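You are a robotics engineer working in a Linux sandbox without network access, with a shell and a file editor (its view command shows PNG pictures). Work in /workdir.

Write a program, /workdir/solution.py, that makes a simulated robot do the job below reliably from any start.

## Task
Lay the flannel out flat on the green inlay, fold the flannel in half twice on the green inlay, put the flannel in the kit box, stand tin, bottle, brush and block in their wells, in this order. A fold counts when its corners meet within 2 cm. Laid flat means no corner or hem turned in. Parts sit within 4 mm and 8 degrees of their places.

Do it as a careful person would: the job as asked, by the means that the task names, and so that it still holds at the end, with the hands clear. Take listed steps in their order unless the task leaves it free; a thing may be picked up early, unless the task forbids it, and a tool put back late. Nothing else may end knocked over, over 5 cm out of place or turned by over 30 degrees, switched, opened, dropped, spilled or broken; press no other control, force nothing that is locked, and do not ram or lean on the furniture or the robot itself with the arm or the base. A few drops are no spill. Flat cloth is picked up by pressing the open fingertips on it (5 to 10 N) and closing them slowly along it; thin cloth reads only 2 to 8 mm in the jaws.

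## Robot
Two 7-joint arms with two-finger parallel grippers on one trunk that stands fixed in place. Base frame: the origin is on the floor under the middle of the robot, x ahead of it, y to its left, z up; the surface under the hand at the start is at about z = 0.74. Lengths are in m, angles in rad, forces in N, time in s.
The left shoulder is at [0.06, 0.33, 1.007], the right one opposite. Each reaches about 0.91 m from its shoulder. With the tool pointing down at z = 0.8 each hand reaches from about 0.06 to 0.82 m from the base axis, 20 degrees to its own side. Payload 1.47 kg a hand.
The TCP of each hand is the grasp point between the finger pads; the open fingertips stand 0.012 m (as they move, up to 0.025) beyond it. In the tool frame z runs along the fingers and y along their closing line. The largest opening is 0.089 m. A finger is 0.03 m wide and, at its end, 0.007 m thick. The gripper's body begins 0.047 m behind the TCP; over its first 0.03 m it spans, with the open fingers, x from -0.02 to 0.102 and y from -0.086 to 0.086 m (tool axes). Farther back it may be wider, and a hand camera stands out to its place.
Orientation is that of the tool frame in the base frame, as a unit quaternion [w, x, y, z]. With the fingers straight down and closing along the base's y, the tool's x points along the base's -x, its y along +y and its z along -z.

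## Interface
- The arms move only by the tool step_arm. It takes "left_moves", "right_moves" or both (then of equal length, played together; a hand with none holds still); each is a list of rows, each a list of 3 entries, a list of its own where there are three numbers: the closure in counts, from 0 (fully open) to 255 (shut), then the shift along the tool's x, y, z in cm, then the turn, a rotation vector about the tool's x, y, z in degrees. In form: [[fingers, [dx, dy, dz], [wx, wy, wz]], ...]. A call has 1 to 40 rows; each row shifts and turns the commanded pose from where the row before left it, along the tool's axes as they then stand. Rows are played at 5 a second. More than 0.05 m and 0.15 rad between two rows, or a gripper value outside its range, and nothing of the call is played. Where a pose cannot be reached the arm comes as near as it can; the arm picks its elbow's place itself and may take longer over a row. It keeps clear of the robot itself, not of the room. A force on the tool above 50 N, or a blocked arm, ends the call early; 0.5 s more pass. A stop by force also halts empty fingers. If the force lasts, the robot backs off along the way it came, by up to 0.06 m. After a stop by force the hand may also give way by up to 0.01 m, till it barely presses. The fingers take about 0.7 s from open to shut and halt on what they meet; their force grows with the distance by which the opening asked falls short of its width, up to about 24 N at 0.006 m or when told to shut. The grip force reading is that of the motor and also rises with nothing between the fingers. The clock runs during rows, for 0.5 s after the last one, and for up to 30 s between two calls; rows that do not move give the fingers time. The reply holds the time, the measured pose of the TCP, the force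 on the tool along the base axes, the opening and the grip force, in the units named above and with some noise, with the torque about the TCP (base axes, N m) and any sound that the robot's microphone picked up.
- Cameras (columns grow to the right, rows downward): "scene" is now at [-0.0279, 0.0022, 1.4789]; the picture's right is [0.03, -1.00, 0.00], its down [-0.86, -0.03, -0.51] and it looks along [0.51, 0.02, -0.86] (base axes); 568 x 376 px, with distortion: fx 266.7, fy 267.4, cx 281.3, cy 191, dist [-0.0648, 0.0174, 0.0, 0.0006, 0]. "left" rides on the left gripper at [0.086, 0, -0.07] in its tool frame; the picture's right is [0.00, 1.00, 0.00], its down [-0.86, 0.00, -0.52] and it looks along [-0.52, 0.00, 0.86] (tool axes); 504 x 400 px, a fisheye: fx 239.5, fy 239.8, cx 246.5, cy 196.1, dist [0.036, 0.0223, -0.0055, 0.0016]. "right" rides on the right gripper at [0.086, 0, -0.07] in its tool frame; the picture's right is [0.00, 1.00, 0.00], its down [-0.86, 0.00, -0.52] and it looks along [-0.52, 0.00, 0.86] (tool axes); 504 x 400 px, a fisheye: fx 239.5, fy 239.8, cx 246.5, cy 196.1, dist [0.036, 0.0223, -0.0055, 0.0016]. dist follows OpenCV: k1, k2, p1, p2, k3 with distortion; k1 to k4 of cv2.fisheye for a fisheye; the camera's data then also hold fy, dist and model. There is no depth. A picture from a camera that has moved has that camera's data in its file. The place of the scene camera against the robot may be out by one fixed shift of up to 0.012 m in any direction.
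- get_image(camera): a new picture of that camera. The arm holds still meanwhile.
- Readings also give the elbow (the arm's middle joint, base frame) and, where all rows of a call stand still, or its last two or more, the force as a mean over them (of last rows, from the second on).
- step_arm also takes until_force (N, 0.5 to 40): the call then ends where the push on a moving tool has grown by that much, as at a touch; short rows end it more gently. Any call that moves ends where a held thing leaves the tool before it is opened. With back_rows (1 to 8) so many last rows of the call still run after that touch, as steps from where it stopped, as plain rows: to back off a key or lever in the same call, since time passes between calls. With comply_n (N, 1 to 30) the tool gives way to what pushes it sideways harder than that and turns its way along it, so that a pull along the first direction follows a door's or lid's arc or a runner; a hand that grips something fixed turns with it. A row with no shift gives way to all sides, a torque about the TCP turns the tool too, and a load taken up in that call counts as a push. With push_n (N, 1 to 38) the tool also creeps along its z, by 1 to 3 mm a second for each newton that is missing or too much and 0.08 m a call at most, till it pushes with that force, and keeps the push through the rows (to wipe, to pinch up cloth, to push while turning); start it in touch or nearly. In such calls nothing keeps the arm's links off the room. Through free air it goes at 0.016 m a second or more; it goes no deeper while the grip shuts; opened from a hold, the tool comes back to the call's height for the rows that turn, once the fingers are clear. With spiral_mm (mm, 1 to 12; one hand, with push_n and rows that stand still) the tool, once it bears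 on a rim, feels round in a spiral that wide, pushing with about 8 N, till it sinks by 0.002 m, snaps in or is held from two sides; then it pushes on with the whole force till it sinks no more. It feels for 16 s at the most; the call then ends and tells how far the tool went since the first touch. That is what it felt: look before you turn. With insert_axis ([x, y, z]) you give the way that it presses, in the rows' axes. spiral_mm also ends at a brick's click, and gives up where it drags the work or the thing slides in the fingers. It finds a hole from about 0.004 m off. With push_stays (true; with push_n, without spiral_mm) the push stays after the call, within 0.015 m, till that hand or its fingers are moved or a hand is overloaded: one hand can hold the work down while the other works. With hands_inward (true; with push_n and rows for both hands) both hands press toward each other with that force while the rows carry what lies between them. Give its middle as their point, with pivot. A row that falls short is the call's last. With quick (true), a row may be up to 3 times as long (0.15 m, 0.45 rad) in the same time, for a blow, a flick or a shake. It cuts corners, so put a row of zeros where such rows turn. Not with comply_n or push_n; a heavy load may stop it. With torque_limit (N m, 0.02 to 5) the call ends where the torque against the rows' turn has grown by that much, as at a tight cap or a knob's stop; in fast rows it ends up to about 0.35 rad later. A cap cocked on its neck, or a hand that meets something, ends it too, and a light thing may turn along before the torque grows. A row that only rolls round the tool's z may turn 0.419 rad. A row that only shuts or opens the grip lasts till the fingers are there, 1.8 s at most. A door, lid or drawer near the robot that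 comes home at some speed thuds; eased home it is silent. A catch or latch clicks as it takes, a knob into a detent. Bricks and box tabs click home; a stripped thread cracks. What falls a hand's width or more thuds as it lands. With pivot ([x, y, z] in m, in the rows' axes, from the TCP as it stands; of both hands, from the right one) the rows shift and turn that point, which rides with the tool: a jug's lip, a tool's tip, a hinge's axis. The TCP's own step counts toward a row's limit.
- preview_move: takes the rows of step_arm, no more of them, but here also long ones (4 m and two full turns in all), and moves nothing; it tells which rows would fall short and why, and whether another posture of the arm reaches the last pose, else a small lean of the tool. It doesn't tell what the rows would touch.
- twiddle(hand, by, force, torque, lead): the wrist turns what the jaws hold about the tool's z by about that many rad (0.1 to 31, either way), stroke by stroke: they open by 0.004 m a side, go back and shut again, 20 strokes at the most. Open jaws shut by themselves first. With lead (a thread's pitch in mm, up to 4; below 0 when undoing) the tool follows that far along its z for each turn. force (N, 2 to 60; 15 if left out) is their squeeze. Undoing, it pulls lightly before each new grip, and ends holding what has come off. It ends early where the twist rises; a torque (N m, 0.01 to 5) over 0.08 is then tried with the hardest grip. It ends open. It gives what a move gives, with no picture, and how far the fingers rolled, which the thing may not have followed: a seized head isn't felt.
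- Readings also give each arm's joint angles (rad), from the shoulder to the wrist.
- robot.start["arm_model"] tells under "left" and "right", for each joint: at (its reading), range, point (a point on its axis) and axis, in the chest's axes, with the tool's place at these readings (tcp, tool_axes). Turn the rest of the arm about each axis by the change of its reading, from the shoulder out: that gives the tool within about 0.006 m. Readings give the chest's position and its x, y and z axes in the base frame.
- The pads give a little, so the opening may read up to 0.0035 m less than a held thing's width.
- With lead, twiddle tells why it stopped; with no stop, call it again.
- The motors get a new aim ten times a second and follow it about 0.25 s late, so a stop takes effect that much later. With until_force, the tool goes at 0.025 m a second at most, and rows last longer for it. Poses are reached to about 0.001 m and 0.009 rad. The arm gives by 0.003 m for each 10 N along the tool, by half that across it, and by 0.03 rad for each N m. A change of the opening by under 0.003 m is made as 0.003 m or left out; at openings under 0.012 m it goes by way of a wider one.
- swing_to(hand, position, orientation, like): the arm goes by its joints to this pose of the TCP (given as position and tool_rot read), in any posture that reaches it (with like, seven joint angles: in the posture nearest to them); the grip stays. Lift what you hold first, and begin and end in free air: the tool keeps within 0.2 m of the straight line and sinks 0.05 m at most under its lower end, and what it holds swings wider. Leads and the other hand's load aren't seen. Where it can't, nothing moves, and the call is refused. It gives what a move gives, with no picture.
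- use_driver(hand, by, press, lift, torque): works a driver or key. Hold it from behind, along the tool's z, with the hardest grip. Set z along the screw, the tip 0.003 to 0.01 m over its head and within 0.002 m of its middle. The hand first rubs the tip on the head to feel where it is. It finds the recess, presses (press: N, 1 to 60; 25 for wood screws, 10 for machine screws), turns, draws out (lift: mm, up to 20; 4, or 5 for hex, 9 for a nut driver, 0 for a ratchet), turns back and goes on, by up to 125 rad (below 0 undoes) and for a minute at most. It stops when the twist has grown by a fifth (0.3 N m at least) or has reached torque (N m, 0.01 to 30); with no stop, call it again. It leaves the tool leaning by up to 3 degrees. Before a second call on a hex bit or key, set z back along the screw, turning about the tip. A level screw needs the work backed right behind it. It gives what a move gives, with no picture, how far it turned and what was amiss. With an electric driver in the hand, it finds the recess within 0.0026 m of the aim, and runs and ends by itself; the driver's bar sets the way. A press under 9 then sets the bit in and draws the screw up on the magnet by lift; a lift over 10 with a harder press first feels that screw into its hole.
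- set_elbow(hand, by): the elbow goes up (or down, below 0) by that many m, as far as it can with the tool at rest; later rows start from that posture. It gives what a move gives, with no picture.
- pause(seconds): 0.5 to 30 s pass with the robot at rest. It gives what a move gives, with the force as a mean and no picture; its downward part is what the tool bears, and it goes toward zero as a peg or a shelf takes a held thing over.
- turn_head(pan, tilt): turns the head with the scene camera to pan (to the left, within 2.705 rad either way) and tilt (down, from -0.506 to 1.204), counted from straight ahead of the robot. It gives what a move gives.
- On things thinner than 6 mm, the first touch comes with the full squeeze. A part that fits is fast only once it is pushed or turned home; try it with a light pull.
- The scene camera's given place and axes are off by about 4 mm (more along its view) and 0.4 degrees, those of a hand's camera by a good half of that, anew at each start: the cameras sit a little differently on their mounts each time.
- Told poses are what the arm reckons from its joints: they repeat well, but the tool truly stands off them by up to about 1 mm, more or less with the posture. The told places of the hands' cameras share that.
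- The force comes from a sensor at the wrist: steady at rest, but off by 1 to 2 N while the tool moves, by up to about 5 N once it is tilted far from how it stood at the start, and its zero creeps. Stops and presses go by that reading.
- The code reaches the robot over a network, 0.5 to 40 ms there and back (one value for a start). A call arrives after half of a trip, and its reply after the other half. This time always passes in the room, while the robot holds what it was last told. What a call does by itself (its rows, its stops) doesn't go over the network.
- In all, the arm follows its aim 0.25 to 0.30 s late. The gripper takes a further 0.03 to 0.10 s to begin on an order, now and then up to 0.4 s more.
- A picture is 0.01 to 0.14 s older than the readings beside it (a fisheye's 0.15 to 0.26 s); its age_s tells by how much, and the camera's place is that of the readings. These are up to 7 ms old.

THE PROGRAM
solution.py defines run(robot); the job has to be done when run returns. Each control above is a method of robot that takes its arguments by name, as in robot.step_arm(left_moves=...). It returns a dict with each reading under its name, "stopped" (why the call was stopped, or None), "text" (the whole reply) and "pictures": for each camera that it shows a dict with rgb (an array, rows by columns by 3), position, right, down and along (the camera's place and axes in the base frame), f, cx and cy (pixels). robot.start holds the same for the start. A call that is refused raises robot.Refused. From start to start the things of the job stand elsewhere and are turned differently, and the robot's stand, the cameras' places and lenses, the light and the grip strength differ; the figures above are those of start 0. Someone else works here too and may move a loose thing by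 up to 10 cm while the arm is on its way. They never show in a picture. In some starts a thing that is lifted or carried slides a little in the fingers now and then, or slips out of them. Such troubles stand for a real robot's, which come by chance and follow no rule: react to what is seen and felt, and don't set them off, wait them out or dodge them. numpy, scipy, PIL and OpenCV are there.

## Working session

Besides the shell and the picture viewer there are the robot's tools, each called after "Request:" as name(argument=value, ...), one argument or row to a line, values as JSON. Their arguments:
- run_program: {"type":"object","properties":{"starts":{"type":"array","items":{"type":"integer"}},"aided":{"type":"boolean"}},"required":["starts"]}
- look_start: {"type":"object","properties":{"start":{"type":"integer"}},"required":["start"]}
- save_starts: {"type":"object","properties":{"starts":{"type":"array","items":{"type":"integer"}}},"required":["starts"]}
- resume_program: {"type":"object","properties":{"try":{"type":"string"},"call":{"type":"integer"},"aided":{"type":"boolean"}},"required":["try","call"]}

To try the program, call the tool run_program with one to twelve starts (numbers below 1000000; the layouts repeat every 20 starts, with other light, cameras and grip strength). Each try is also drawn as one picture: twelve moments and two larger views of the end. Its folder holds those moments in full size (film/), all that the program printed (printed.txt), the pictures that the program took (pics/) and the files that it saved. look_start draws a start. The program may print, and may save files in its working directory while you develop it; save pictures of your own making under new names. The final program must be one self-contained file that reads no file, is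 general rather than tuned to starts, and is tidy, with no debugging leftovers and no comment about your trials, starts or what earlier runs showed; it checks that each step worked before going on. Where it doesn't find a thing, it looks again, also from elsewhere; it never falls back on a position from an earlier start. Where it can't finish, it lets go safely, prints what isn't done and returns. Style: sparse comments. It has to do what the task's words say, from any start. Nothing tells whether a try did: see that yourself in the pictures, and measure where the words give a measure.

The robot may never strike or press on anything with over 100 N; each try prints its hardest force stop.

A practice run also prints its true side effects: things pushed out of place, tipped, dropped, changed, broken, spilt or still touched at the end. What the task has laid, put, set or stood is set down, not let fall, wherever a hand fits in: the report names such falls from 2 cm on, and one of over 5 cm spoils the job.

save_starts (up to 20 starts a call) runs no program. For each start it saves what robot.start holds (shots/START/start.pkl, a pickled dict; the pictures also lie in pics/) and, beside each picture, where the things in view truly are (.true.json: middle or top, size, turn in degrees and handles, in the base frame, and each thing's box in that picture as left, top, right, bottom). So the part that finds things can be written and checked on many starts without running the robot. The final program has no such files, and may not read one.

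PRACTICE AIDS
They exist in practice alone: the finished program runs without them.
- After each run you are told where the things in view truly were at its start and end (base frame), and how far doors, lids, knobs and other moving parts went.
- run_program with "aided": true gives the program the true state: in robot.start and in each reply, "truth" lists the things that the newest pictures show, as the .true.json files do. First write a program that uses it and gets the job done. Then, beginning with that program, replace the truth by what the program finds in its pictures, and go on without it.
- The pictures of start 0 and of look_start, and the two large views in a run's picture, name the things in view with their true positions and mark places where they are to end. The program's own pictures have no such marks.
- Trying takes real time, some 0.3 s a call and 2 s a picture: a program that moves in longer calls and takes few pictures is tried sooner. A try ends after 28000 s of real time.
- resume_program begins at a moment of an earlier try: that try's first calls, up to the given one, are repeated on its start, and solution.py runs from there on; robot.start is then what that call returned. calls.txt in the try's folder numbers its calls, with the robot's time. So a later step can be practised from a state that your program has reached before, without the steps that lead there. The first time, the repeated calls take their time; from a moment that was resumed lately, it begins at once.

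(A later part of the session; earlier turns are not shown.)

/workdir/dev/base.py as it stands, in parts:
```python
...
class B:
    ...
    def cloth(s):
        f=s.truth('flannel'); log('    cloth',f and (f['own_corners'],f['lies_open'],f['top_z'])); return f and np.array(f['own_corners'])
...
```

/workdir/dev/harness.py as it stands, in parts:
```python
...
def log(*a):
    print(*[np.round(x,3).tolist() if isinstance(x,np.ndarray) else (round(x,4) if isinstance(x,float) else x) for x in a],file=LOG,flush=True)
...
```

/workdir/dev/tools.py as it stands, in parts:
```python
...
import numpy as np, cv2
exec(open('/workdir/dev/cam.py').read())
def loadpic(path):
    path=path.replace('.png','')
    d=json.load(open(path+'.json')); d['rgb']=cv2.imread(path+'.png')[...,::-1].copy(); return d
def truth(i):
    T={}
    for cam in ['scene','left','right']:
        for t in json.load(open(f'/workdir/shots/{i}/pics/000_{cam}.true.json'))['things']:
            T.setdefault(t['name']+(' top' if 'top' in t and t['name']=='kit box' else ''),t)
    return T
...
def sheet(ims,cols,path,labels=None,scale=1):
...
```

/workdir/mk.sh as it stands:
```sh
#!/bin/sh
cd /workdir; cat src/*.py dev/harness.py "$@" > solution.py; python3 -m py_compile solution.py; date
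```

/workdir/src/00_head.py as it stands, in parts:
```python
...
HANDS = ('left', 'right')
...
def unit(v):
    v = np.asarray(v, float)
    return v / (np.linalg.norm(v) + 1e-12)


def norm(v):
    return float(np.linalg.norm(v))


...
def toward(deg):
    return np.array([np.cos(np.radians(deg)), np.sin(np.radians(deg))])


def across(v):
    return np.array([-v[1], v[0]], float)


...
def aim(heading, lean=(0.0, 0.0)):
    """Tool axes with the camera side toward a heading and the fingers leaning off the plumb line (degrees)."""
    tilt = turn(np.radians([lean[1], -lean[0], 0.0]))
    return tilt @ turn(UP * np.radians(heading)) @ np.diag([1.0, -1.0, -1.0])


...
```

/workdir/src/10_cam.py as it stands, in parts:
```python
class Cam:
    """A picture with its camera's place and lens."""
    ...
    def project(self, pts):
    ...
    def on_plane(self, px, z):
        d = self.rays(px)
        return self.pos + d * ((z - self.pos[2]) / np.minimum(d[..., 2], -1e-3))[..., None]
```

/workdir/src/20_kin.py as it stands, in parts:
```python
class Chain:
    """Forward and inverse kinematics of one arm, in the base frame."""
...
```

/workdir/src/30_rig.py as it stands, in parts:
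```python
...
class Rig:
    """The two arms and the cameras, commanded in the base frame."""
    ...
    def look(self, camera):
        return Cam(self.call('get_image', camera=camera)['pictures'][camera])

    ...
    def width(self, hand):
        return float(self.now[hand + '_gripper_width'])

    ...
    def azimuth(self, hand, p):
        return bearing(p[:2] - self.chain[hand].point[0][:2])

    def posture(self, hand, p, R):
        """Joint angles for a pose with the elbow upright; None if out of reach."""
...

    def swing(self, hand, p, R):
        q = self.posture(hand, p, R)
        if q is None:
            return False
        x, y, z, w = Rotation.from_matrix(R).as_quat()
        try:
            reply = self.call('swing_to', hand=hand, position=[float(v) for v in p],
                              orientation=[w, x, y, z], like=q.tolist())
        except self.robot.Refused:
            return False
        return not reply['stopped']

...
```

View /tmp/a.png

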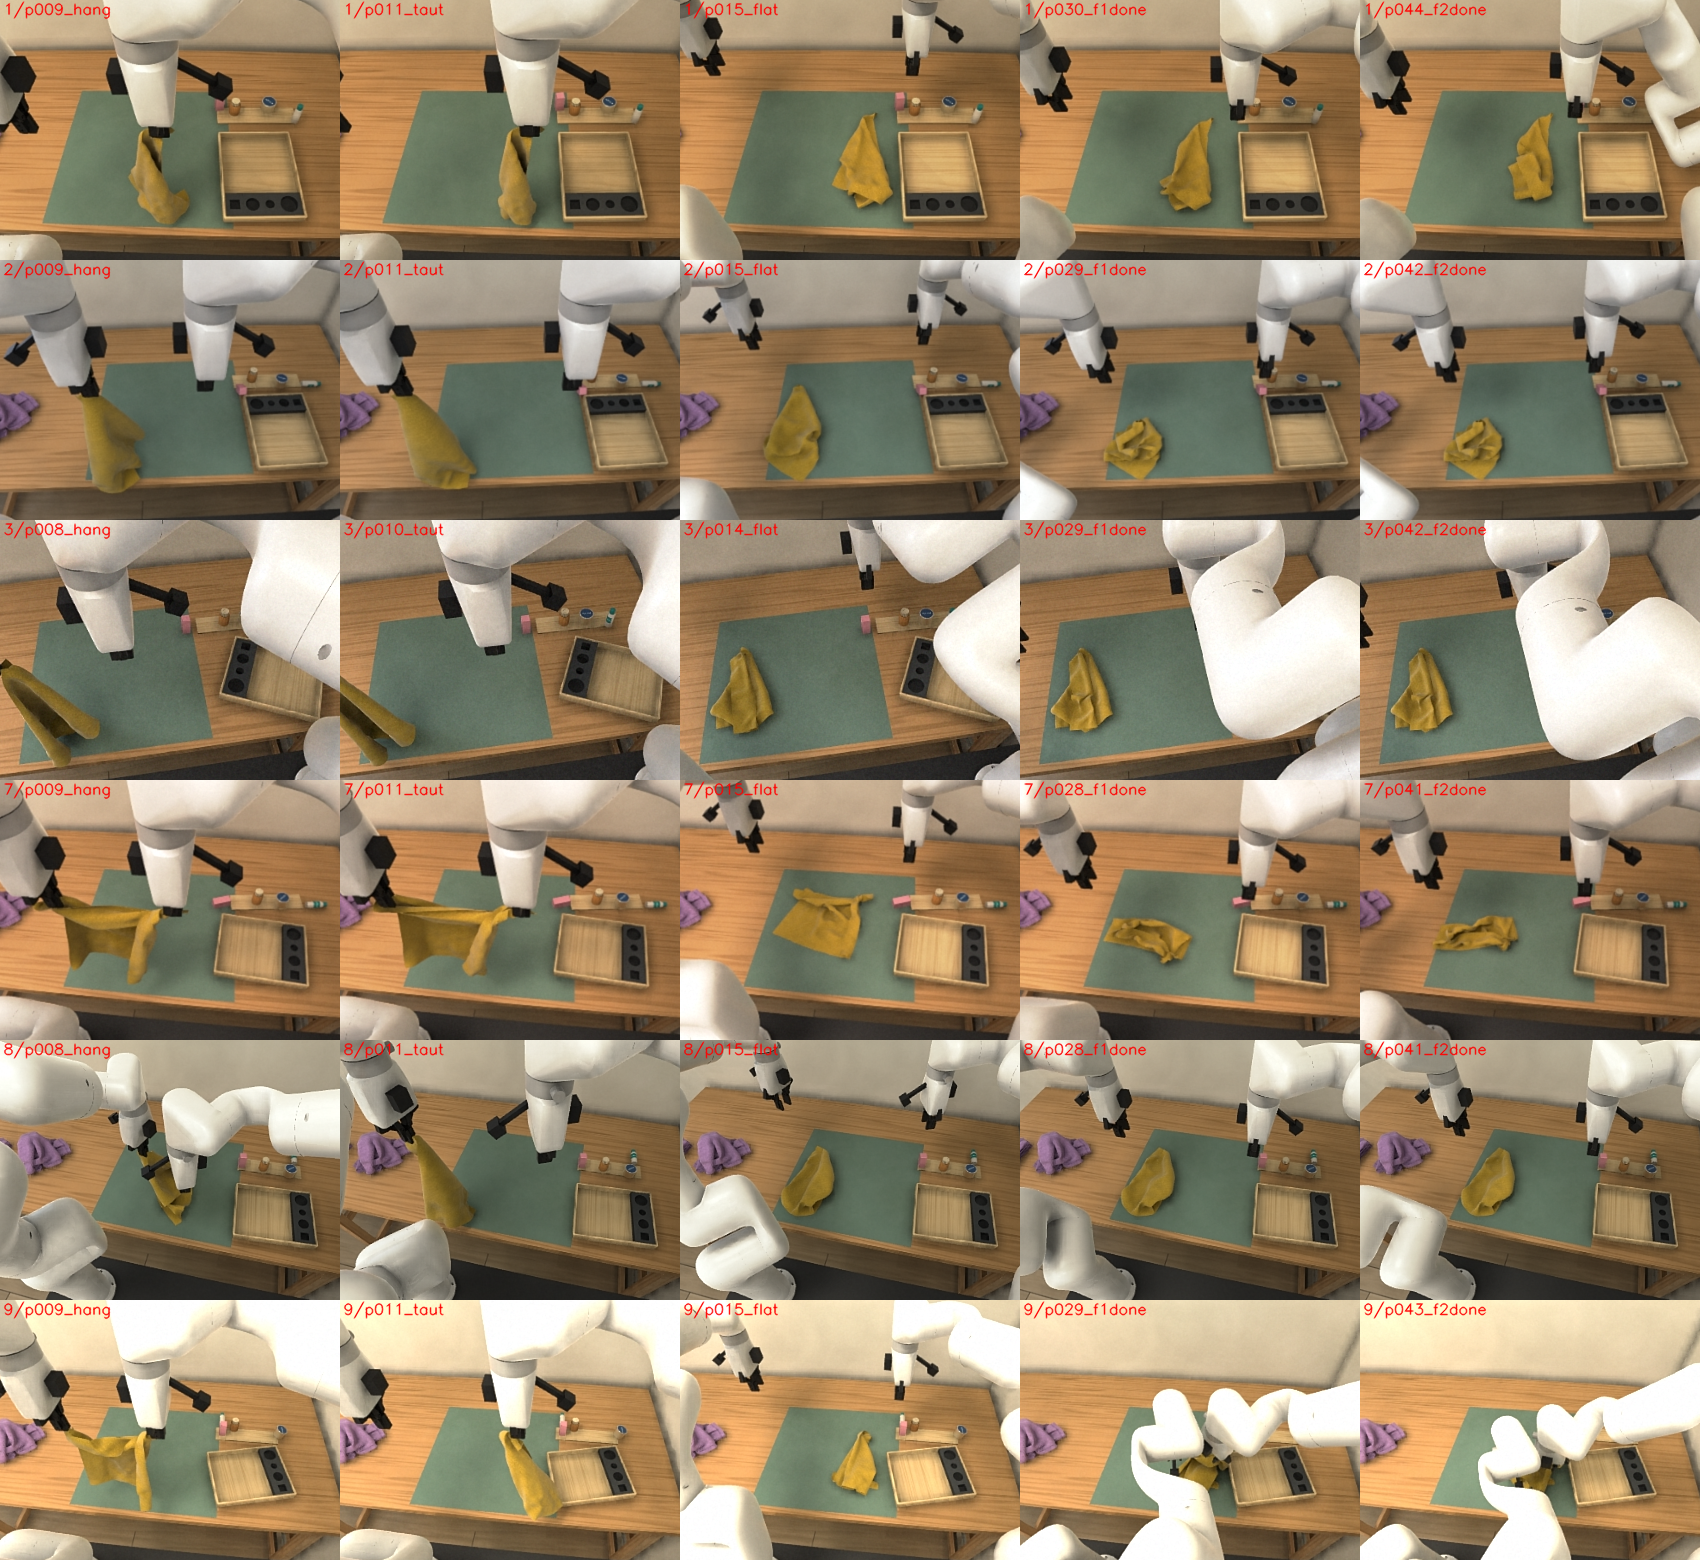

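```bash
cd /workdir; for s in 2 3 7 8 9; do echo == $s; sed -n 2,18p runs/005_start$s/log.txt | grep -v get_image | sed 's/stopped in row//; s/the force on the tool changed by as much as was asked; the commanded pose now l.\? //' | cut -c1-190 | sed -n '1p;5,14p'; done
```

```text
== 2
   TRUE cloth [[0.618, -0.016, 0.742], [0.493, -0.021, 0.741], [0.353, -0.102, 0.741], [0.458, 0.07, 0.741]] 0.28 0.779 {}
# 4 step_arm  t=19.1 (5)  3 (left hand):  l [0.463, 0.0528, 0.7672] F[0.1, -0.1, 1.0] w0.0303/0.1
# 5 step_arm  t=20.4 (5)  3 (right hand): r [0.3683, -0.0915, 0.7661] F[0.4, 0.0, 0.5] w0.0316/0.0
# 6 step_arm  t=23.8 (17)   l [0.4635, 0.0518, 0.7665] F[-0.9, 0.1, 7.2] w0.0017/23.1 r [0.3684, -0.0908, 0.7658] F[-0.9, 0.4, 7.0] w0.0/18.8
   TRUE cloth [[0.618, -0.017, 0.742], [0.493, -0.021, 0.741], [0.357, -0.102, 0.74], [0.462, 0.075, 0.741]] 0.29 0.779 {}
# 7 step_arm  t=32.3 (43)   l [0.3446, 0.1577, 1.0611] F[-0.1, 0.1, -0.3] w0.0017/22.3 r [0.3292, -0.0488, 1.0623] F[0.4, -0.4, -0.2] w0.0/18.5
# 8 step_arm  t=34.5 (9)   l [0.3196, 0.1801, 1.107] F[0.1, 0.0, -0.3] w0.0017/22.8 r [0.3208, -0.0408, 1.1085] F[0.2, -0.2, -0.5] w0.0/18.6
   TRUE cloth [[0.359, 0.181, 0.809], [0.28, 0.138, 0.741], [0.368, 0.187, 0.818], [0.332, 0.2, 1.084]] 0.14 1.087 {}
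# 10 step_arm  t=37.1 (8)   l [0.3208, 0.2303, 1.1108] F[0.1, 0.1, -0.3] w0.0017/23.2 r [0.3202, -0.0897, 1.109] F[-0.4, -0.1, -0.1] w0.0/18.8
   TRUE cloth [[0.321, 0.252, 0.815], [0.254, 0.173, 0.74], [0.381, 0.237, 0.824], [0.333, 0.251, 1.088]] 0.16 1.091 {}
# 12 step_arm  t=41.5 (23)   l [0.632, 0.2226, 0.7728] F[-0.2, 0.1, 0.3] w0.0017/22.8 r [0.6298, -0.083, 0.7715] F[0.1, 0.7, 0.3] w0.0/18.6
== 3
   TRUE cloth [[0.535, 0.14, 0.748], [0.467, 0.081, 0.74], [0.329, -0.033, 0.741], [0.382, 0.193, 0.741]] 0.28 0.803 {}
# 4 step_arm  t=14.2 (3)  3 (left hand):  l [0.3896, 0.177, 0.7665] F[-0.2, 0.1, 1.4] w0.03/0.1
# 5 step_arm  t=15.5 (5)  3 (right hand): r [0.3406, -0.0185, 0.7661] F[0.5, 0.2, 1.1] w0.0297/0.1
# 6 step_arm  t=18.9 (13)   l [0.3907, 0.1762, 0.7661] F[-1.1, -0.7, 6.7] w0.0016/23.1 r [0.3409, -0.0188, 0.7657] F[-0.6, -0.1, 6.8] w0.0/18.8
   TRUE cloth [[0.535, 0.139, 0.748], [0.467, 0.081, 0.74], [0.336, -0.039, 0.74], [0.387, 0.199, 0.741]] 0.29 0.799 {}
# 7 step_arm  t=22.7 (19)   l [0.2696, 0.2775, 1.1075] F[-0.2, 0.2, -0.4] w0.0016/22.9 r [0.2696, 0.0619, 1.1074] F[0.2, -0.3, 0.3] w0.0/18.6
   TRUE cloth [[0.301, 0.241, 0.836], [0.305, 0.235, 0.741], [0.25, 0.301, 0.794], [0.302, 0.266, 1.076]] 0.12 1.09 {}
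# 9 step_arm  t=25.5 (10)   l [0.2701, 0.3299, 1.111] F[-0.3, 0.4, -0.1] w0.0016/22.5 r [0.2695, 0.0105, 1.1096] F[0.4, -0.3, 0.5] w0.0/18.9
   TRUE cloth [[0.296, 0.294, 0.839], [0.292, 0.283, 0.741], [0.262, 0.355, 0.797], [0.302, 0.32, 1.081]] 0.11 1.094 {}
# 11 step_arm  t=30.7 (31)   l [0.5785, 0.326, 0.7714] F[0.0, -0.1, 0.2] w0.0016/22.7 r [0.5797, 0.017, 0.7714] F[-0.1, 0.0, 0.4] w0.0/18.8
   TRUE cloth [[0.356, 0.292, 0.743], [0.349, 0.279, 0.741], [0.296, 0.311, 0.752], [0.556, 0.335, 0.741]] 0.29 0.777 {}
== 7
   TRUE cloth [[0.543, 0.164, 0.741], [0.435, 0.138, 0.741], [0.283, 0.102, 0.741], [0.439, 0.207, 0.741]] 0.25 0.788 {}
# 4 step_arm  t=18.0 (5)  3 (left hand):  l [0.4377, 0.1884, 0.7666] F[-0.3, -0.1, 1.4] w0.0304/0.0
# 5 step_arm  t=19.3 (5)  3 (right hand): r [0.3011, 0.1066, 0.7664] F[-0.4, 0.1, 1.2] w0.0296/0.0
# 6 step_arm  t=26.8 (45)   l [0.4386, 0.1873, 0.7666] F[-0.6, -0.8, 6.4] w0.0019/27.6 r [0.3014, 0.1075, 0.7663] F[-0.3, -0.4, 7.0] w0.0065/6.3
   TRUE cloth [[0.541, 0.166, 0.741], [0.437, 0.135, 0.741], [0.28, 0.108, 0.74], [0.445, 0.232, 0.743]] 0.24 0.785 {}
# 7 step_arm  t=35.4 (43)   l [0.2912, 0.2702, 1.0766] F[-0.1, -0.5, -0.2] w0.0019/28.0 r [0.2743, 0.0639, 1.0753] F[-0.6, -0.2, -0.1] w0.0019/28.0
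# 8 step_arm  t=37.0 (8)   l [0.2712, 0.2811, 1.1069] F[0.0, -0.4, -0.2] w0.0019/28.2 r [0.2715, 0.0589, 1.1061] F[0.2, 0.8, -0.3] w0.0019/28.0
   TRUE cloth [[0.214, 0.299, 0.907], [0.212, 0.177, 0.861], [0.283, 0.032, 1.077], [0.254, 0.318, 1.094]] 0.16 1.108 {}
# 10 step_arm  t=38.5 (7)  5 (left hand):  l [0.2706, 0.2957, 1.1081] F[0.0, -1.9, -0.1] w0.0019/27.8 r [0.2707, 0.0441, 1.1071] F[0.5, 2.2, 0.2] w0.0019/28.1
   TRUE cloth [[0.22, 0.32, 0.906], [0.244, 0.191, 0.891], [0.278, 0.016, 1.074], [0.246, 0.316, 1.09]] 0.17 1.109 {}
# 12 step_arm  t=43.1 (26)   l [0.5816, 0.2917, 0.774] F[-0.2, -0.6, 1.1] w0.0019/27.7 r [0.5798, 0.0483, 0.7719] F[0.1, 0.7, 0.7] w0.0019/27.7
== 8
   TRUE cloth [[0.61, 0.185, 0.741], [0.507, 0.177, 0.741], [0.357, 0.114, 0.741], [0.549, 0.271, 0.741]] 0.3 0.783 {}
# 4 step_arm  t=18.4 (5)  3 (left hand):  l [0.5397, 0.2556, 0.7662] F[-0.3, -0.3, 1.3] w0.0292/0.7
# 5 step_arm  t=19.7 (4)  3 (right hand): r [0.3736, 0.1217, 0.7661] F[0.5, 0.1, 1.0] w0.0316/0.1
# 6 step_arm  t=23.6 (17)   l [0.5409, 0.2548, 0.7671] F[-0.8, -0.8, 6.9] w0.002/28.4 r [0.3733, 0.1234, 0.7656] F[-0.6, 0.3, 7.6] w0.0004/27.9
   TRUE cloth [[0.61, 0.185, 0.741], [0.508, 0.177, 0.741], [0.361, 0.114, 0.74], [0.553, 0.278, 0.751]] 0.25 0.782 {}
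# 7 step_arm  t=27.6 (23)  17 (right hand): the held thing left the tool; the commanded pose is now the measured one  l [0.4706, 0.2791, 0.9274] F[0.0, -0.2, -0.5] w0.002/27.9 r [0.3573, 0.1
   TRUE cloth [[0.566, 0.207, 0.741], [0.492, 0.129, 0.741], [0.319, 0.146, 0.741], [0.479, 0.304, 0.91]] 0.29 0.923 {}
# 9 step_arm  t=36.2 (34)   l [0.3537, 0.3574, 1.0682] F[-0.1, -0.2, -0.4] w0.002/28.1 r [0.3287, 0.074, 1.0667] F[0.1, 0.0, 0.0] w0.0/23.0
# 10 step_arm  t=39.1 (10)   l [0.3189, 0.3804, 1.1103] F[0.0, 0.0, -0.4] w0.002/27.9 r [0.3193, 0.0611, 1.1087] F[0.2, 0.2, -0.4] w0.0/22.8
   TRUE cloth [[0.323, 0.341, 0.87], [0.349, 0.298, 0.742], [0.303, 0.363, 0.802], [0.327, 0.405, 1.093]] 0.15 1.105 {}
# 12 step_arm  t=44.4 (24)   l [0.6292, 0.3751, 0.7707] F[-0.2, -0.2, -0.1] w0.002/28.1 r [0.6311, 0.0644, 0.7722] F[0.0, 0.2, -0.1] w0.0/22.6
== 9
   TRUE cloth [[0.557, 0.209, 0.741], [0.467, 0.186, 0.741], [0.318, 0.086, 0.741], [0.462, 0.243, 0.741]] 0.29 0.785 {}
# 4 step_arm  t=18.7 (5)  3 (left hand):  l [0.4604, 0.2251, 0.7663] F[0.0, 0.0, 0.5] w0.0288/0.5
# 5 step_arm  t=20.0 (5)  3 (right hand): r [0.3342, 0.0954, 0.7665] F[-0.7, 0.8, 0.9] w0.0288/0.0
# 6 step_arm  t=22.9 (18)   l [0.4615, 0.2251, 0.7659] F[0.1, -0.3, 5.2] w0.0007/27.1 r [0.3346, 0.0959, 0.7662] F[-0.2, 0.4, 6.9] w0.0016/27.1
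   TRUE cloth [[0.557, 0.209, 0.741], [0.467, 0.186, 0.74], [0.315, 0.09, 0.74], [0.468, 0.246, 0.74]] 0.27 0.784 {}
# 7 step_arm  t=31.4 (47)   l [0.3433, 0.3143, 1.0652] F[-0.1, -0.5, -0.1] w0.0007/26.9 r [0.3219, 0.1082, 1.0638] F[-0.3, 0.0, 0.1] w0.0016/27.5
# 8 step_arm  t=33.4 (9)   l [0.3215, 0.3318, 1.1066] F[0.0, -0.2, -0.1] w0.0007/26.7 r [0.3192, 0.1098, 1.1051] F[-0.4, 0.0, -0.1] w0.0016/27.2
   TRUE cloth [[0.317, 0.356, 0.826], [0.234, 0.171, 0.858], [0.341, 0.098, 1.077], [0.326, 0.342, 1.051]] 0.14 1.092 {}
# 10 step_arm  t=35.7 (10)  10 (left hand): the held thing left the tool; the commanded pose is now the measured one  l [0.3202, 0.3742, 1.109] F[-0.1, -0.1, 0.0] w0.0/21.8 r [0.3209, 0.0654
   TRUE cloth [[0.332, -0.033, 0.747], [0.277, 0.003, 0.877], [0.325, 0.064, 1.046], [0.363, 0.01, 0.853]] 0.17 1.096 {}
# 12 step_arm  t=40.2 (23)   l [0.6301, 0.3696, 0.7721] F[-0.2, -0.1, -0.2] w0.0/22.0 r [0.6294, 0.0715, 0.7721] F[-0.5, 0.4, 1.5] w0.0016/27.0
```

```bash
cd /workdir; cat > /tmp/c.py <<'EOF'
exec(open('dev/tools.py').read())
def samp(c,p,r=2):
    u,v=np.round(c.project(np.array(p))).astype(int)
    if not(r<=u<c.w-r and r<=v<c.h-r): return np.array([np.nan]*3)
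    return np.median(c.rgb[v-r:v+r+1,u-r:u+r+1].reshape(-1,3),0)
for cam in ('left','right','scene'):
  R={}
  for i in range(20):
    T=truth(i); c=Cam(loadpic(f'shots/{i}/pics/000_{cam}')); g=np.array(T['green inlay']['top'])
    S={'inlay':samp(c,g+[-0.15,0.2 if cam!='right' else -0.2,0],4),'cloth':samp(c,np.array(T['flannel']['centre'])+[0,0,0.01],3),'wood':samp(c,g+([-0.05,0.33,0] if cam!='right' else [-0.0,-0.6,0]),5),'box':samp(c,T['kit box top']['top'],4),'block':samp(c,T['buffing block']['centre'],1)}
    for k,v in S.items():
        l=np.log(v+4); R.setdefault(k,[]).append([l[0]-l[1],l[2]-l[1],v[1]])
  for k in R:
    a=np.array(R[k]); d=a-np.array(R['inlay'])
    print(cam,k,'rg',np.nanpercentile(a[:,0],[0,50,100]).round(2),'bg',np.nanpercentile(a[:,1],[0,50,100]).round(2),'G',np.nanpercentile(a[:,2],[0,50,100]),'| rel rg',np.nanpercentile(d[:,0],[0,50,100]).round(2),'bg',np.nanpercentile(d[:,1],[0,50,100]).round(2))
ims=[]
for i in (3,9,15,18):
  c=Cam(loadpic(f'shots/{i}/pics/000_left')); l=np.log(cv2.GaussianBlur(c.rgb.astype(np.float32),(0,0),0.8)+4)
  ims+=[c.rgb[...,::-1],np.clip(128+200*(l[...,0]-l[...,1]),0,255).astype(np.uint8),np.clip(200+150*(l[...,2]-l[...,1]),0,255).astype(np.uint8)]
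sheet(ims,6,'/tmp/a.png',scale=0.6)
EOF
python3 /tmp/c.py
```

```text
left inlay rg [-0.19 -0.15 -0.08] bg [-0.24 -0.17 -0.12] G [ 91. 139. 161.] | rel rg [0. 0. 0.] bg [0. 0. 0.]
left cloth rg [0.18 0.23 0.32] bg [-1.16 -1.02 -0.84] G [ 67. 132. 201.] | rel rg [0.36 0.39 0.42] bg [-0.93 -0.82 -0.66]
left wood rg [0.16 0.26 0.35] bg [-0.54 -0.47 -0.4 ] G [125. 170. 217.] | rel rg [0.29 0.41 0.47] bg [-0.33 -0.29 -0.26]
left box rg [0.02 0.13 0.23] bg [-0.48 -0.42 -0.35] G [134. 198. 250.] | rel rg [0.15 0.29 0.36] bg [-0.27 -0.24 -0.21]
left block rg [0.   0.44 0.51] bg [-0.15 -0.01  0.06] G [ 33.  114.5 163. ] | rel rg [0.16 0.61 0.63] bg [-0.01  0.18  0.2 ]
right inlay rg [-0.2  -0.12  0.26] bg [-0.53 -0.2  -0.13] G [ 53. 134. 198.] | rel rg [0. 0. 0.] bg [0. 0. 0.]
right cloth rg [0.19 0.24 0.32] bg [-1.17 -0.98 -0.73] G [ 49. 104. 138.] | rel rg [0.02 0.37 0.4 ] bg [-0.97 -0.81 -0.31]
right wood rg [0.22 0.3  0.39] bg [-0.53 -0.47 -0.41] G [102.  117.5 144. ] | rel rg [0.08 0.43 0.47] bg [-0.31 -0.29  0.02]
right box rg [0.06 0.13 0.19] bg [-0.46 -0.4  -0.34] G [168. 201. 237.] | rel rg [-0.1   0.25  0.33] bg [-0.24 -0.21  0.09]
right block rg [0.36 0.47 0.53] bg [-0.08 -0.01  0.04] G [ 73.  114.5 162. ] | rel rg [0.21 0.59 0.66] bg [0.07 0.18 0.48]
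scene inlay rg [-0.2  -0.15 -0.05] bg [-0.25 -0.17 -0.1 ] G [ 99. 125. 163.] | rel rg [0. 0. 0.] bg [0. 0. 0.]
scene cloth rg [0.17 0.24 0.33] bg [-1.1  -0.91 -0.78] G [ 96.  115.5 146. ] | rel rg [0.35 0.37 0.41] bg [-0.88 -0.75 -0.61]
scene wood rg [0.25 0.31 0.4 ] bg [-0.54 -0.45 -0.37] G [123.  152.5 187. ] | rel rg [0.42 0.45 0.48] bg [-0.31 -0.29 -0.26]
scene box rg [0.14 0.19 0.29] bg [-0.48 -0.4  -0.33] G [141. 171. 217.] | rel rg [0.28 0.34 0.36] bg [-0.25 -0.23 -0.2 ]
scene block rg [0.38 0.45 0.54] bg [-0.11 -0.02  0.06] G [ 59.  101.5 138. ] | rel rg [0.5  0.59 0.64] bg [0.05 0.15 0.18]
```

View /tmp/a.png

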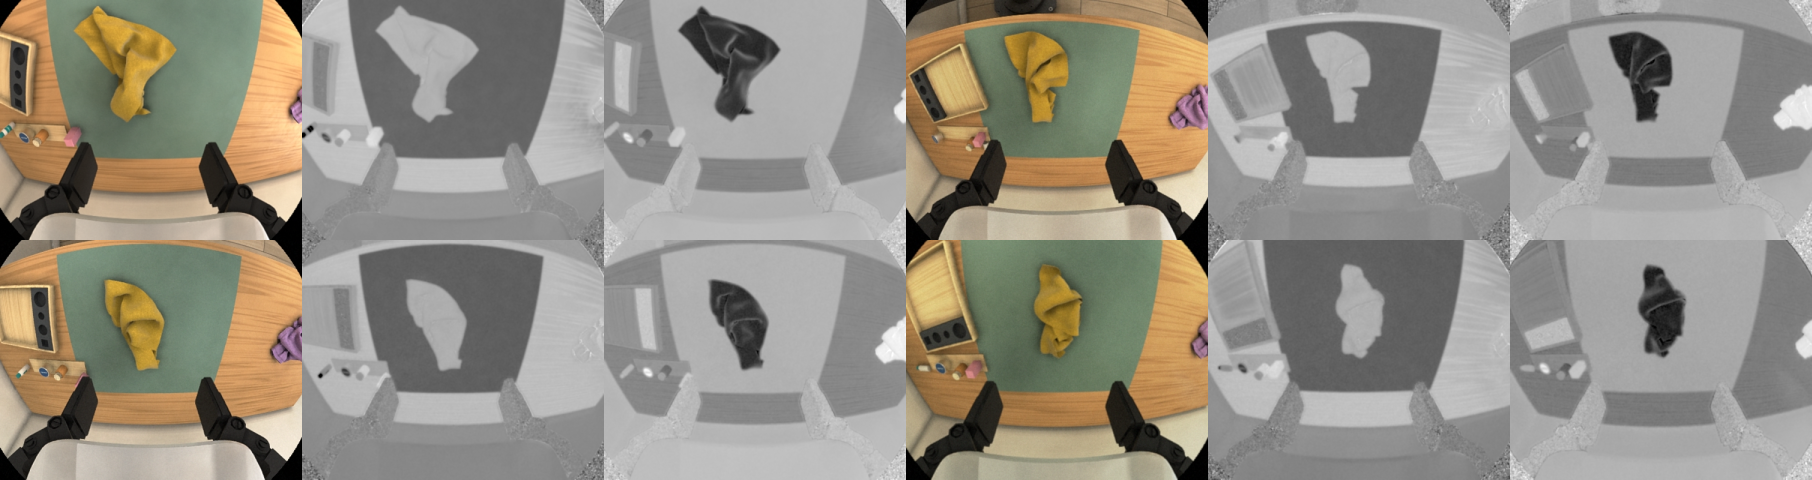

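```bash
cd /workdir
cat > src/40_table.py <<'EOF'
class Grid:
    """A plan view of the table: cell (i, j) lies at origin + cell * (i, j)."""

    def __init__(self, low, high, cell):
        self.origin, self.cell = np.array(low[:2], float), cell
        self.shape = tuple(np.ceil((np.array(high[:2]) - self.origin) / cell).astype(int))
        self.xy = self.world(np.stack(np.indices(self.shape), -1))

    def world(self, ij):
        return self.origin + self.cell * np.asarray(ij, float)

    def index(self, xy):
        return (np.asarray(xy)[..., :2] - self.origin) / self.cell

    def warp(self, cam, image, z, fill=0.0):
        px = cam.project(np.dstack([self.xy, np.full(self.shape, z)])).astype(np.float32)
        return cv2.remap(image.astype(np.float32), px[..., 0], px[..., 1], cv2.INTER_LINEAR,
                         borderMode=cv2.BORDER_CONSTANT, borderValue=(fill,) * 4)

    def read(self, plan, xy):
        ij = self.index(xy)
        return ndimage.map_coordinates(plan.astype(np.float32), np.moveaxis(ij, -1, 0), order=1)

    def outline(self, mask):
        found, _ = cv2.findContours(mask.astype(np.uint8), cv2.RETR_EXTERNAL, cv2.CHAIN_APPROX_NONE)
        return self.world(max(found, key=cv2.contourArea)[:, 0, ::-1])


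def disc(radius):
    r = int(np.ceil(radius))
    return (np.hypot(*np.mgrid[-r:r + 1, -r:r + 1]) <= radius + 0.01).astype(np.uint8)


def grow(mask, radius):
    return cv2.dilate(mask.astype(np.uint8), disc(radius)) > 0


def shrink(mask, radius):
    return cv2.erode(mask.astype(np.uint8), disc(radius)) > 0


def largest(mask):
    labels, n = ndimage.label(mask)
    if n == 0:
        return mask
    return labels == 1 + np.argmax(np.bincount(labels.ravel())[1:])


def tints(cam, balance=(0.0, 0.0), blur=0.7):
    """Per pixel: log red/green and log blue/green less a camera's cast, and the brightness."""
    rgb = cv2.GaussianBlur(cam.rgb.astype(np.float32), (0, 0), blur)
    logs = np.log(rgb + 4)
    return logs[..., 0] - logs[..., 1] - balance[0], logs[..., 2] - logs[..., 1] - balance[1], rgb.max(-1)


def own_gripper(cam, opening):
    """The pixels of a hand camera that its gripper or the lens' rim may cover."""
    rows, cols = np.indices((cam.h, cam.w))
    hidden = np.hypot(cols - cam.c[0], rows - cam.c[1]) > 1.1 * cam.f[0]
    if not cam.fisheye:
        return np.zeros_like(hidden)
    half = 0.5 * opening / 0.0887
    side = np.abs(cols - cam.c[0])
    below = rows - cam.c[1]
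    finger = (below > 12 + 25 * half) & (side > 165 * half - 14) & (side < 185 * half + 26 + 0.9 * (below - 20))
    return hidden | finger | (below > 118)


class Table:
    """The table top with the green inlay, and each camera's colour cast measured on the inlay."""

    def __init__(self, rig):
        self.rig = rig
        self.z = 0.74
        self.balance = {}

    def green(self, cam, camera):
        red, blue, value = tints(cam, self.balance.get(camera, (-0.14, -0.17)))
        slack = 0.12 if camera in self.balance else 0.16
        return (np.abs(red) < slack) & (np.abs(blue) < 0.16) & (value > 35)

    def weigh(self, cam, camera):
        red, blue, value = tints(cam)
        greenish = shrink((red < blue * 0.3 + 0.015) & (red > -0.35) & (blue < -0.04) & (blue > -0.35) & (value > 50), 3)
        greenish = largest(greenish)
        if greenish.sum() > 1500:
            self.balance[camera] = (float(np.median(red[greenish])), float(np.median(blue[greenish])))

    def look(self, camera):
        cam = self.rig.look(camera)
        if camera not in self.balance:
            self.weigh(cam, camera)
        cam.red, cam.blue, cam.value = tints(cam, self.balance.get(camera, (-0.14, -0.17)))
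        cam.hidden = own_gripper(cam, self.rig.width(camera) if camera in HANDS else 0.0)
        return cam

    def survey(self, cam):
        """Find the inlay and the table's right end, where the wall stands, in a scene picture."""
        grid = Grid((0.1, -1.0), (1.2, 0.8), 0.004)
        green = grid.warp(cam, (np.abs(cam.red) < 0.09) & (np.abs(cam.blue) < 0.1) & (cam.value > 40), self.z) > 0.5
        green = largest(grow(shrink(green, 3), 3))
        if green.sum() * grid.cell ** 2 < 0.08:
            return False
        points = grid.xy[green]
        low, high = np.percentile(points, 0.3, axis=0), np.percentile(points, 99.7, axis=0)
        if np.any(high - low < 0.42) or np.any(high - low > 0.56):
            return False
        self.low, self.high, self.mid = low, high, (low + high) / 2
        wood = grid.warp(cam, (cam.red > 0.33) & (cam.blue < -0.18), self.z) > 0.5
        wood = shrink(wood, 2) & (np.abs(grid.xy[..., 0] - self.mid[0]) < 0.26)
        self.wall = float(np.percentile(grid.xy[wood][:, 1], 0.2)) - 0.015
        self.grid = Grid(self.low - (0.06, 0.10), self.high + (0.12, 0.22), 0.002)
        return True


EOF
cat > src/50_cloth.py <<'EOF'
SIDE = 0.30
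TIP = 0.025


class Shape:
    """The flannel's silhouette on the table, with its pointed places."""

    def __init__(self, grid, mask):
        self.grid, self.mask = grid, mask
        self.area = mask.sum() * grid.cell ** 2
        self.mid = grid.xy[mask].mean(0)
        line = ndimage.gaussian_filter1d(grid.outline(mask), 1.0, axis=0, mode='wrap')
        if np.sum(line[:, 0] * np.roll(line[:, 1], -1) - line[:, 1] * np.roll(line[:, 0], -1)) < 0:
            line = line[::-1]
        arc = np.r_[0, np.cumsum(np.linalg.norm(np.diff(line, axis=0, append=line[:1]), axis=1))]
        even = np.arange(0, arc[-1], 0.002)
        self.line = np.stack([np.interp(even, arc, np.r_[c, c[0]]) for c in line.T], -1)

    def cover(self, xy, radius):
        offsets = self.grid.cell * (np.argwhere(disc(radius / self.grid.cell)) - np.ceil(radius / self.grid.cell))
        return float(self.grid.read(self.mask, xy + offsets).mean())

    def tips(self, widest=140):
        """Convex vertices as (place, inward direction, angle)."""
        a, b = np.roll(self.line, 11, 0) - self.line, np.roll(self.line, -11, 0) - self.line
        angle = np.degrees(np.arctan2(b[:, 0] * a[:, 1] - b[:, 1] * a[:, 0], np.sum(a * b, 1))) % 360
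        peaks = np.flatnonzero((angle == ndimage.minimum_filter1d(angle, 19, mode='wrap')) & (angle < widest))
        return [(self.line[i], unit(unit(a[i]) + unit(b[i])), angle[i]) for i in peaks]

    def pinch_near(self, xy, closing, opening, share=0.6):
        """The pinch nearest to a place at which both fingertips stand on cloth."""
        steps = np.arange(-0.06, 0.0601, 0.002)
        spots = xy + np.stack(np.meshgrid(steps, steps), -1).reshape(-1, 2)
        pad = np.array([u * across(closing) + v * closing for u in np.linspace(-0.014, 0.014, 8) for v in (-0.002, 0.002)])
        stand = [self.grid.read(self.mask, spots[:, None] + pad + s * (opening / 2 + 0.003) * closing).mean(1)
                 for s in (-1, 1)]
        cost = np.linalg.norm(spots - xy, axis=1) + 0.3 * np.maximum(share - np.minimum(*stand), 0)
        return spots[np.argmin(cost)]


def cloth_plan(table, cam):
    """Plan views of where a picture shows the flannel, and of where it can tell."""
    grid = table.grid
    sure = (cam.blue < -0.52) & (cam.red > 0.2) & (cam.red < 0.56) & (cam.value > 25) & ~cam.hidden
    likely = (cam.red > 0.19) & (cam.blue < -0.2) & (cam.value > 12)
    sure = grid.warp(cam, sure, table.z) > 0.5
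    likely = grid.warp(cam, likely, table.z) > 0.5
    on_inlay = np.all((grid.xy > table.low + 0.02) & (grid.xy < table.high - 0.02), -1)
    sure = largest(grow(shrink(sure, 1), 2)) & sure
    mask = sure | (likely & on_inlay & grow(sure, 5))
    mask = ndimage.binary_fill_holes(shrink(grow(mask, 1.5), 1.5))
    return largest(mask), grid.warp(cam, cam.hidden, table.z, 1.0) < 0.5


EOF
python3 - <<'EOF'
s=open('/workdir/src/30_rig.py').read()
s=s.replace("    def swing(self","""    def easy(self, hand, p, heading, along=None):
        \"\"\"Tool axes at a place, leaning outward (or only along a line) no more than the reach asks.\"\"\"
        out = toward(self.azimuth(hand, p))
        if along is not None:
            out = along * np.sign(along @ out)
        for lean in range(0, 50, 4):
            R = aim(heading, lean * out)
            q = self.posture(hand, p, R)
            if q is not None and q[3] > 0.8:
                return R
        return aim(heading, 30 * out)

    def swing(self""")
open('/workdir/src/30_rig.py','w').write(s)
EOF
cat > /tmp/t.py <<'EOF'
import glob
for f in sorted(glob.glob('/workdir/src/*.py')): exec(open(f).read())
exec(open('/workdir/dev/tools.py').read().replace("exec(open('/workdir/dev/cam.py').read())",""))
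class Fake:
    Refused=Exception
    def __init__(s,i): s.start=pickle.load(open(f'/workdir/shots/{i}/start.pkl','rb'))
    def get_image(s,camera): return {'pictures':s.start['pictures']}
def plan_img(grid,cam,z=0.74): return np.ascontiguousarray(np.clip(grid.warp(cam,cam.rgb,z),0,255).astype(np.uint8)[::-1,::-1,::-1])
def ppx(grid,xy):
    ij=grid.index(xy); return (int(round(grid.shape[1]-1-ij[1])),int(round(grid.shape[0]-1-ij[0])))
EOF
cp /tmp/t.py dev/off.py
python3 -c "
exec(open('dev/off.py').read())
ims=[]
for i in range(20):
    rig=Rig(Fake(i)); t=Table(rig); ok=t.survey(t.look('scene')); T=truth(i); g=np.array(T['green inlay']['top'][:2])
    cam=t.look('left'); t.look('right'); m,k=cloth_plan(t,cam); s=Shape(t.grid,m)
    print(i,ok,(t.mid-g).round(3),(t.high-t.low).round(3),round(t.wall-g[1],3),{k[0]:np.round(v,2).tolist() for k,v in t.balance.items()})
    im=plan_img(t.grid,cam); im[~k[::-1,::-1]]//=2
    for p in s.line: im[ppx(t.grid,p)[::-1]]=(255,255,255)
    for p,d,a in s.tips(): cv2.circle(im,ppx(t.grid,p),3,(255,0,0),-1); cv2.putText(im,'%d/%d'%(a,100*s.cover(p,0.05)),ppx(t.grid,p),0,0.35,(0,0,0))
    for k,p in enumerate(T['flannel']['own_corners']): cv2.circle(im,ppx(t.grid,p),5,(0,0,255),1)
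    ims.append(im[50:,90:370])
sheet(ims,7,'/tmp/a.png',list(range(20)))
"
```

```text
0 True [-0.002 -0.002] [0.472 0.492] -0.691 {'s': [-0.12, -0.17], 'l': [-0.15, -0.15], 'r': [-0.13, -0.18]}
1 True [0.014 0.02 ] [0.471 0.46 ] -0.685 {'s': [-0.13, -0.22], 'l': [-0.1, -0.24], 'r': [-0.1, -0.24]}
2 True [0. 0.] [0.472 0.492] -0.689 {'s': [-0.17, -0.13], 'l': [-0.17, -0.13], 'r': [-0.15, -0.14]}
3 True [ 0.002 -0.006] [0.472 0.488] -0.689 {'s': [-0.14, -0.14], 'l': [-0.14, -0.15], 'r': [-0.15, -0.16]}Traceback (most recent call last):
  File "<string>", line 6, in <module>
    cam=t.look('left'); t.look('right'); m,k=cloth_plan(t,cam); s=Shape(t.grid,m)
                                             ~~~~~~~~~~^^^^^^^
  File "<string>", line 43, in cloth_plan
AttributeError: 'Table' object has no attribute 'grid'
```

View /tmp/a.png

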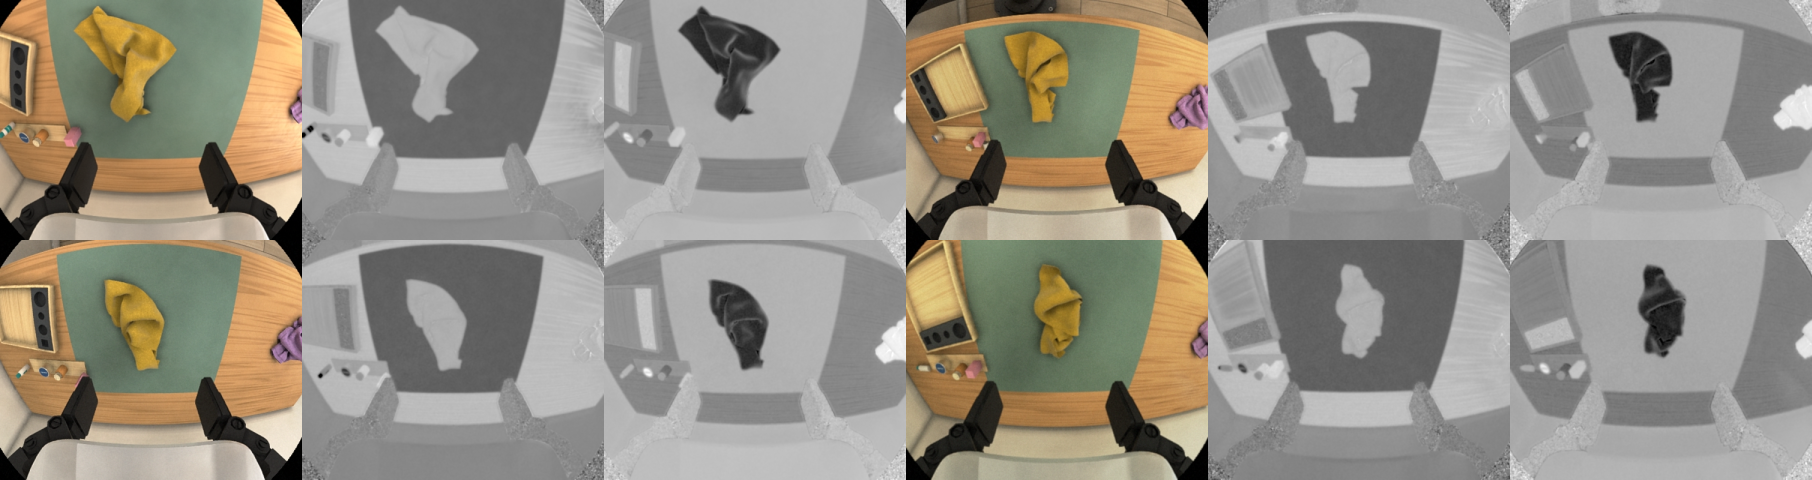

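```bash
cd /workdir; python3 -c "
exec(open('dev/off.py').read())
ims=[]
for i in (1,4,9,18):
    rig=Rig(Fake(i)); t=Table(rig); c=t.look('scene'); print(t.balance)
    r,b,v=tints(c)
    ims+=[np.clip(128+400*r,0,255).astype(np.uint8),np.clip(200+400*b,0,255).astype(np.uint8),((np.abs(c.red) < 0.09) & (np.abs(c.blue) < 0.1) & (c.value > 40)).astype(np.uint8)*255]
sheet(ims,6,'/tmp/a.png',scale=0.5)
"
```

```text
{'scene': (-0.12543487548828125, -0.2237110137939453)}
{}
{'scene': (-0.13441944122314453, -0.21384429931640625)}
{}
```

View /tmp/a.png

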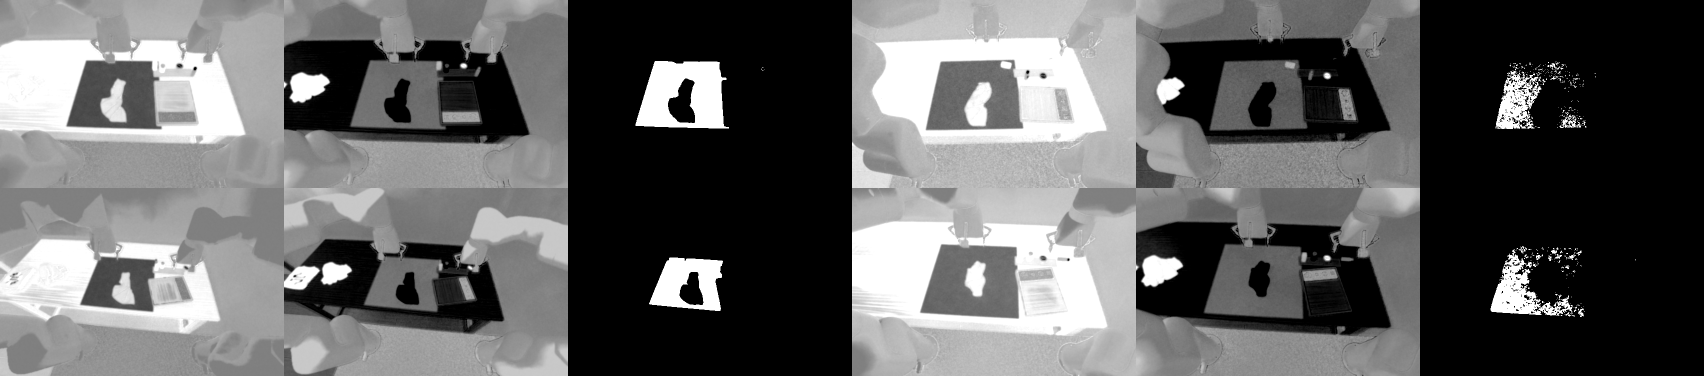

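```bash
cd /workdir; python3 - <<'EOF'
s=open('/workdir/src/40_table.py').read()
a=s.index("    def green(self"); b=s.index("    def look(self")
s=s[:a]+'''    def weigh(self, cam, camera):
        red, blue, value = tints(cam, blur=2.0)
        usable = (value > 50) & ~cam.hidden
        if camera in HANDS:
            xy = cam.on_plane(np.moveaxis(np.indices((cam.h, cam.w))[::-1], 0, -1), self.z)[..., :2]
            usable &= np.all((xy > self.low) & (xy < self.high), -1)
        if usable.sum() > 3000:
            green = largest(usable & (red < np.percentile(red[usable], 2) + 0.06))
            self.balance[camera] = (float(np.median(red[green])), float(np.median(blue[green])))

    def read(self, cam, camera):
        cam.hidden = own_gripper(cam, self.rig.width(camera) if camera in HANDS else 0.0)
        if camera not in self.balance:
            self.weigh(cam, camera)
        cam.red, cam.blue, cam.value = tints(cam, self.balance.get(camera, self.balance['scene']))
        return cam

    def look(self, camera):
        return self.read(self.rig.look(camera), camera)

'''+s[s.index("    def survey(self"):]
s=s.replace("np.percentile(points, 0.3, axis=0), np.percentile(points, 99.7, axis=0)","points.min(0), points.max(0)").replace("largest(grow(shrink(green, 3), 3))","largest(grow(shrink(green, 2), 2))")
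open('/workdir/src/40_table.py','w').write(s)
EOF
cat > /tmp/t.py <<'EOF'
exec(open('dev/off.py').read())
ims=[]
for i in range(20):
    rig=Rig(Fake(i)); t=Table(rig); ok=t.survey(t.look('scene')); T=truth(i); g=np.array(T['green inlay']['top'][:2])
    cam=t.look('left'); t.look('right'); m,k=cloth_plan(t,cam); s=Shape(t.grid,m)
    print(i,ok,(t.mid-g).round(3),(t.high-t.low).round(3),round(t.wall-g[1],3),{k[0]:np.round(v,2).tolist() for k,v in t.balance.items()})
    im=plan_img(t.grid,cam); im[~k[::-1,::-1]]//=2
    for p in s.line: im[ppx(t.grid,p)[::-1]]=(255,255,255)
    for p,d,a in s.tips(): cv2.circle(im,ppx(t.grid,p),3,(255,0,0),-1); cv2.putText(im,'%d/%d'%(a,100*s.cover(p,0.05)),ppx(t.grid,p),0,0.35,(0,0,0))
    for k,p in enumerate(T['flannel']['own_corners']): cv2.circle(im,ppx(t.grid,p),5,(0,0,255),1)
    ims.append(im[70:,140:380])
sheet(ims,7,'/tmp/a.png',list(range(20)))
EOF
python3 /tmp/t.py | awk 'NR%3==2'
```

```text
1 True [0.014 0.008] [0.48  0.492] -0.685 {'s': [-0.12, -0.23], 'l': [-0.1, -0.24], 'r': [-0.1, -0.24]}
4 True [ 0.008 -0.014] [0.476 0.492] -0.703 {'s': [-0.05, -0.27], 'l': [-0.11, -0.25], 'r': [-0.22, -0.2]}
7 True [0.    0.012] [0.476 0.492] -0.677 {'s': [-0.11, -0.19], 'l': [-0.11, -0.23], 'r': [-0.12, -0.2]}
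10 True [0.01  0.004] [0.468 0.492] -0.681 {'s': [-0.12, -0.23], 'l': [-0.08, -0.23], 'r': [-0.07, -0.24]}
13 True [0.006 0.006] [0.48  0.492] -0.683 {'s': [-0.09, -0.21], 'l': [-0.12, -0.19], 'r': [-0.09, -0.2]}
16 True [-0.004  0.002] [0.46  0.488] -0.677 {'s': [-0.14, -0.17], 'l': [-0.18, -0.17], 'r': [-0.21, -0.14]}
19 True [-0.006  0.004] [0.468 0.492] -0.681 {'s': [-0.12, -0.23], 'l': [-0.15, -0.21], 'r': [-0.14, -0.22]}
```

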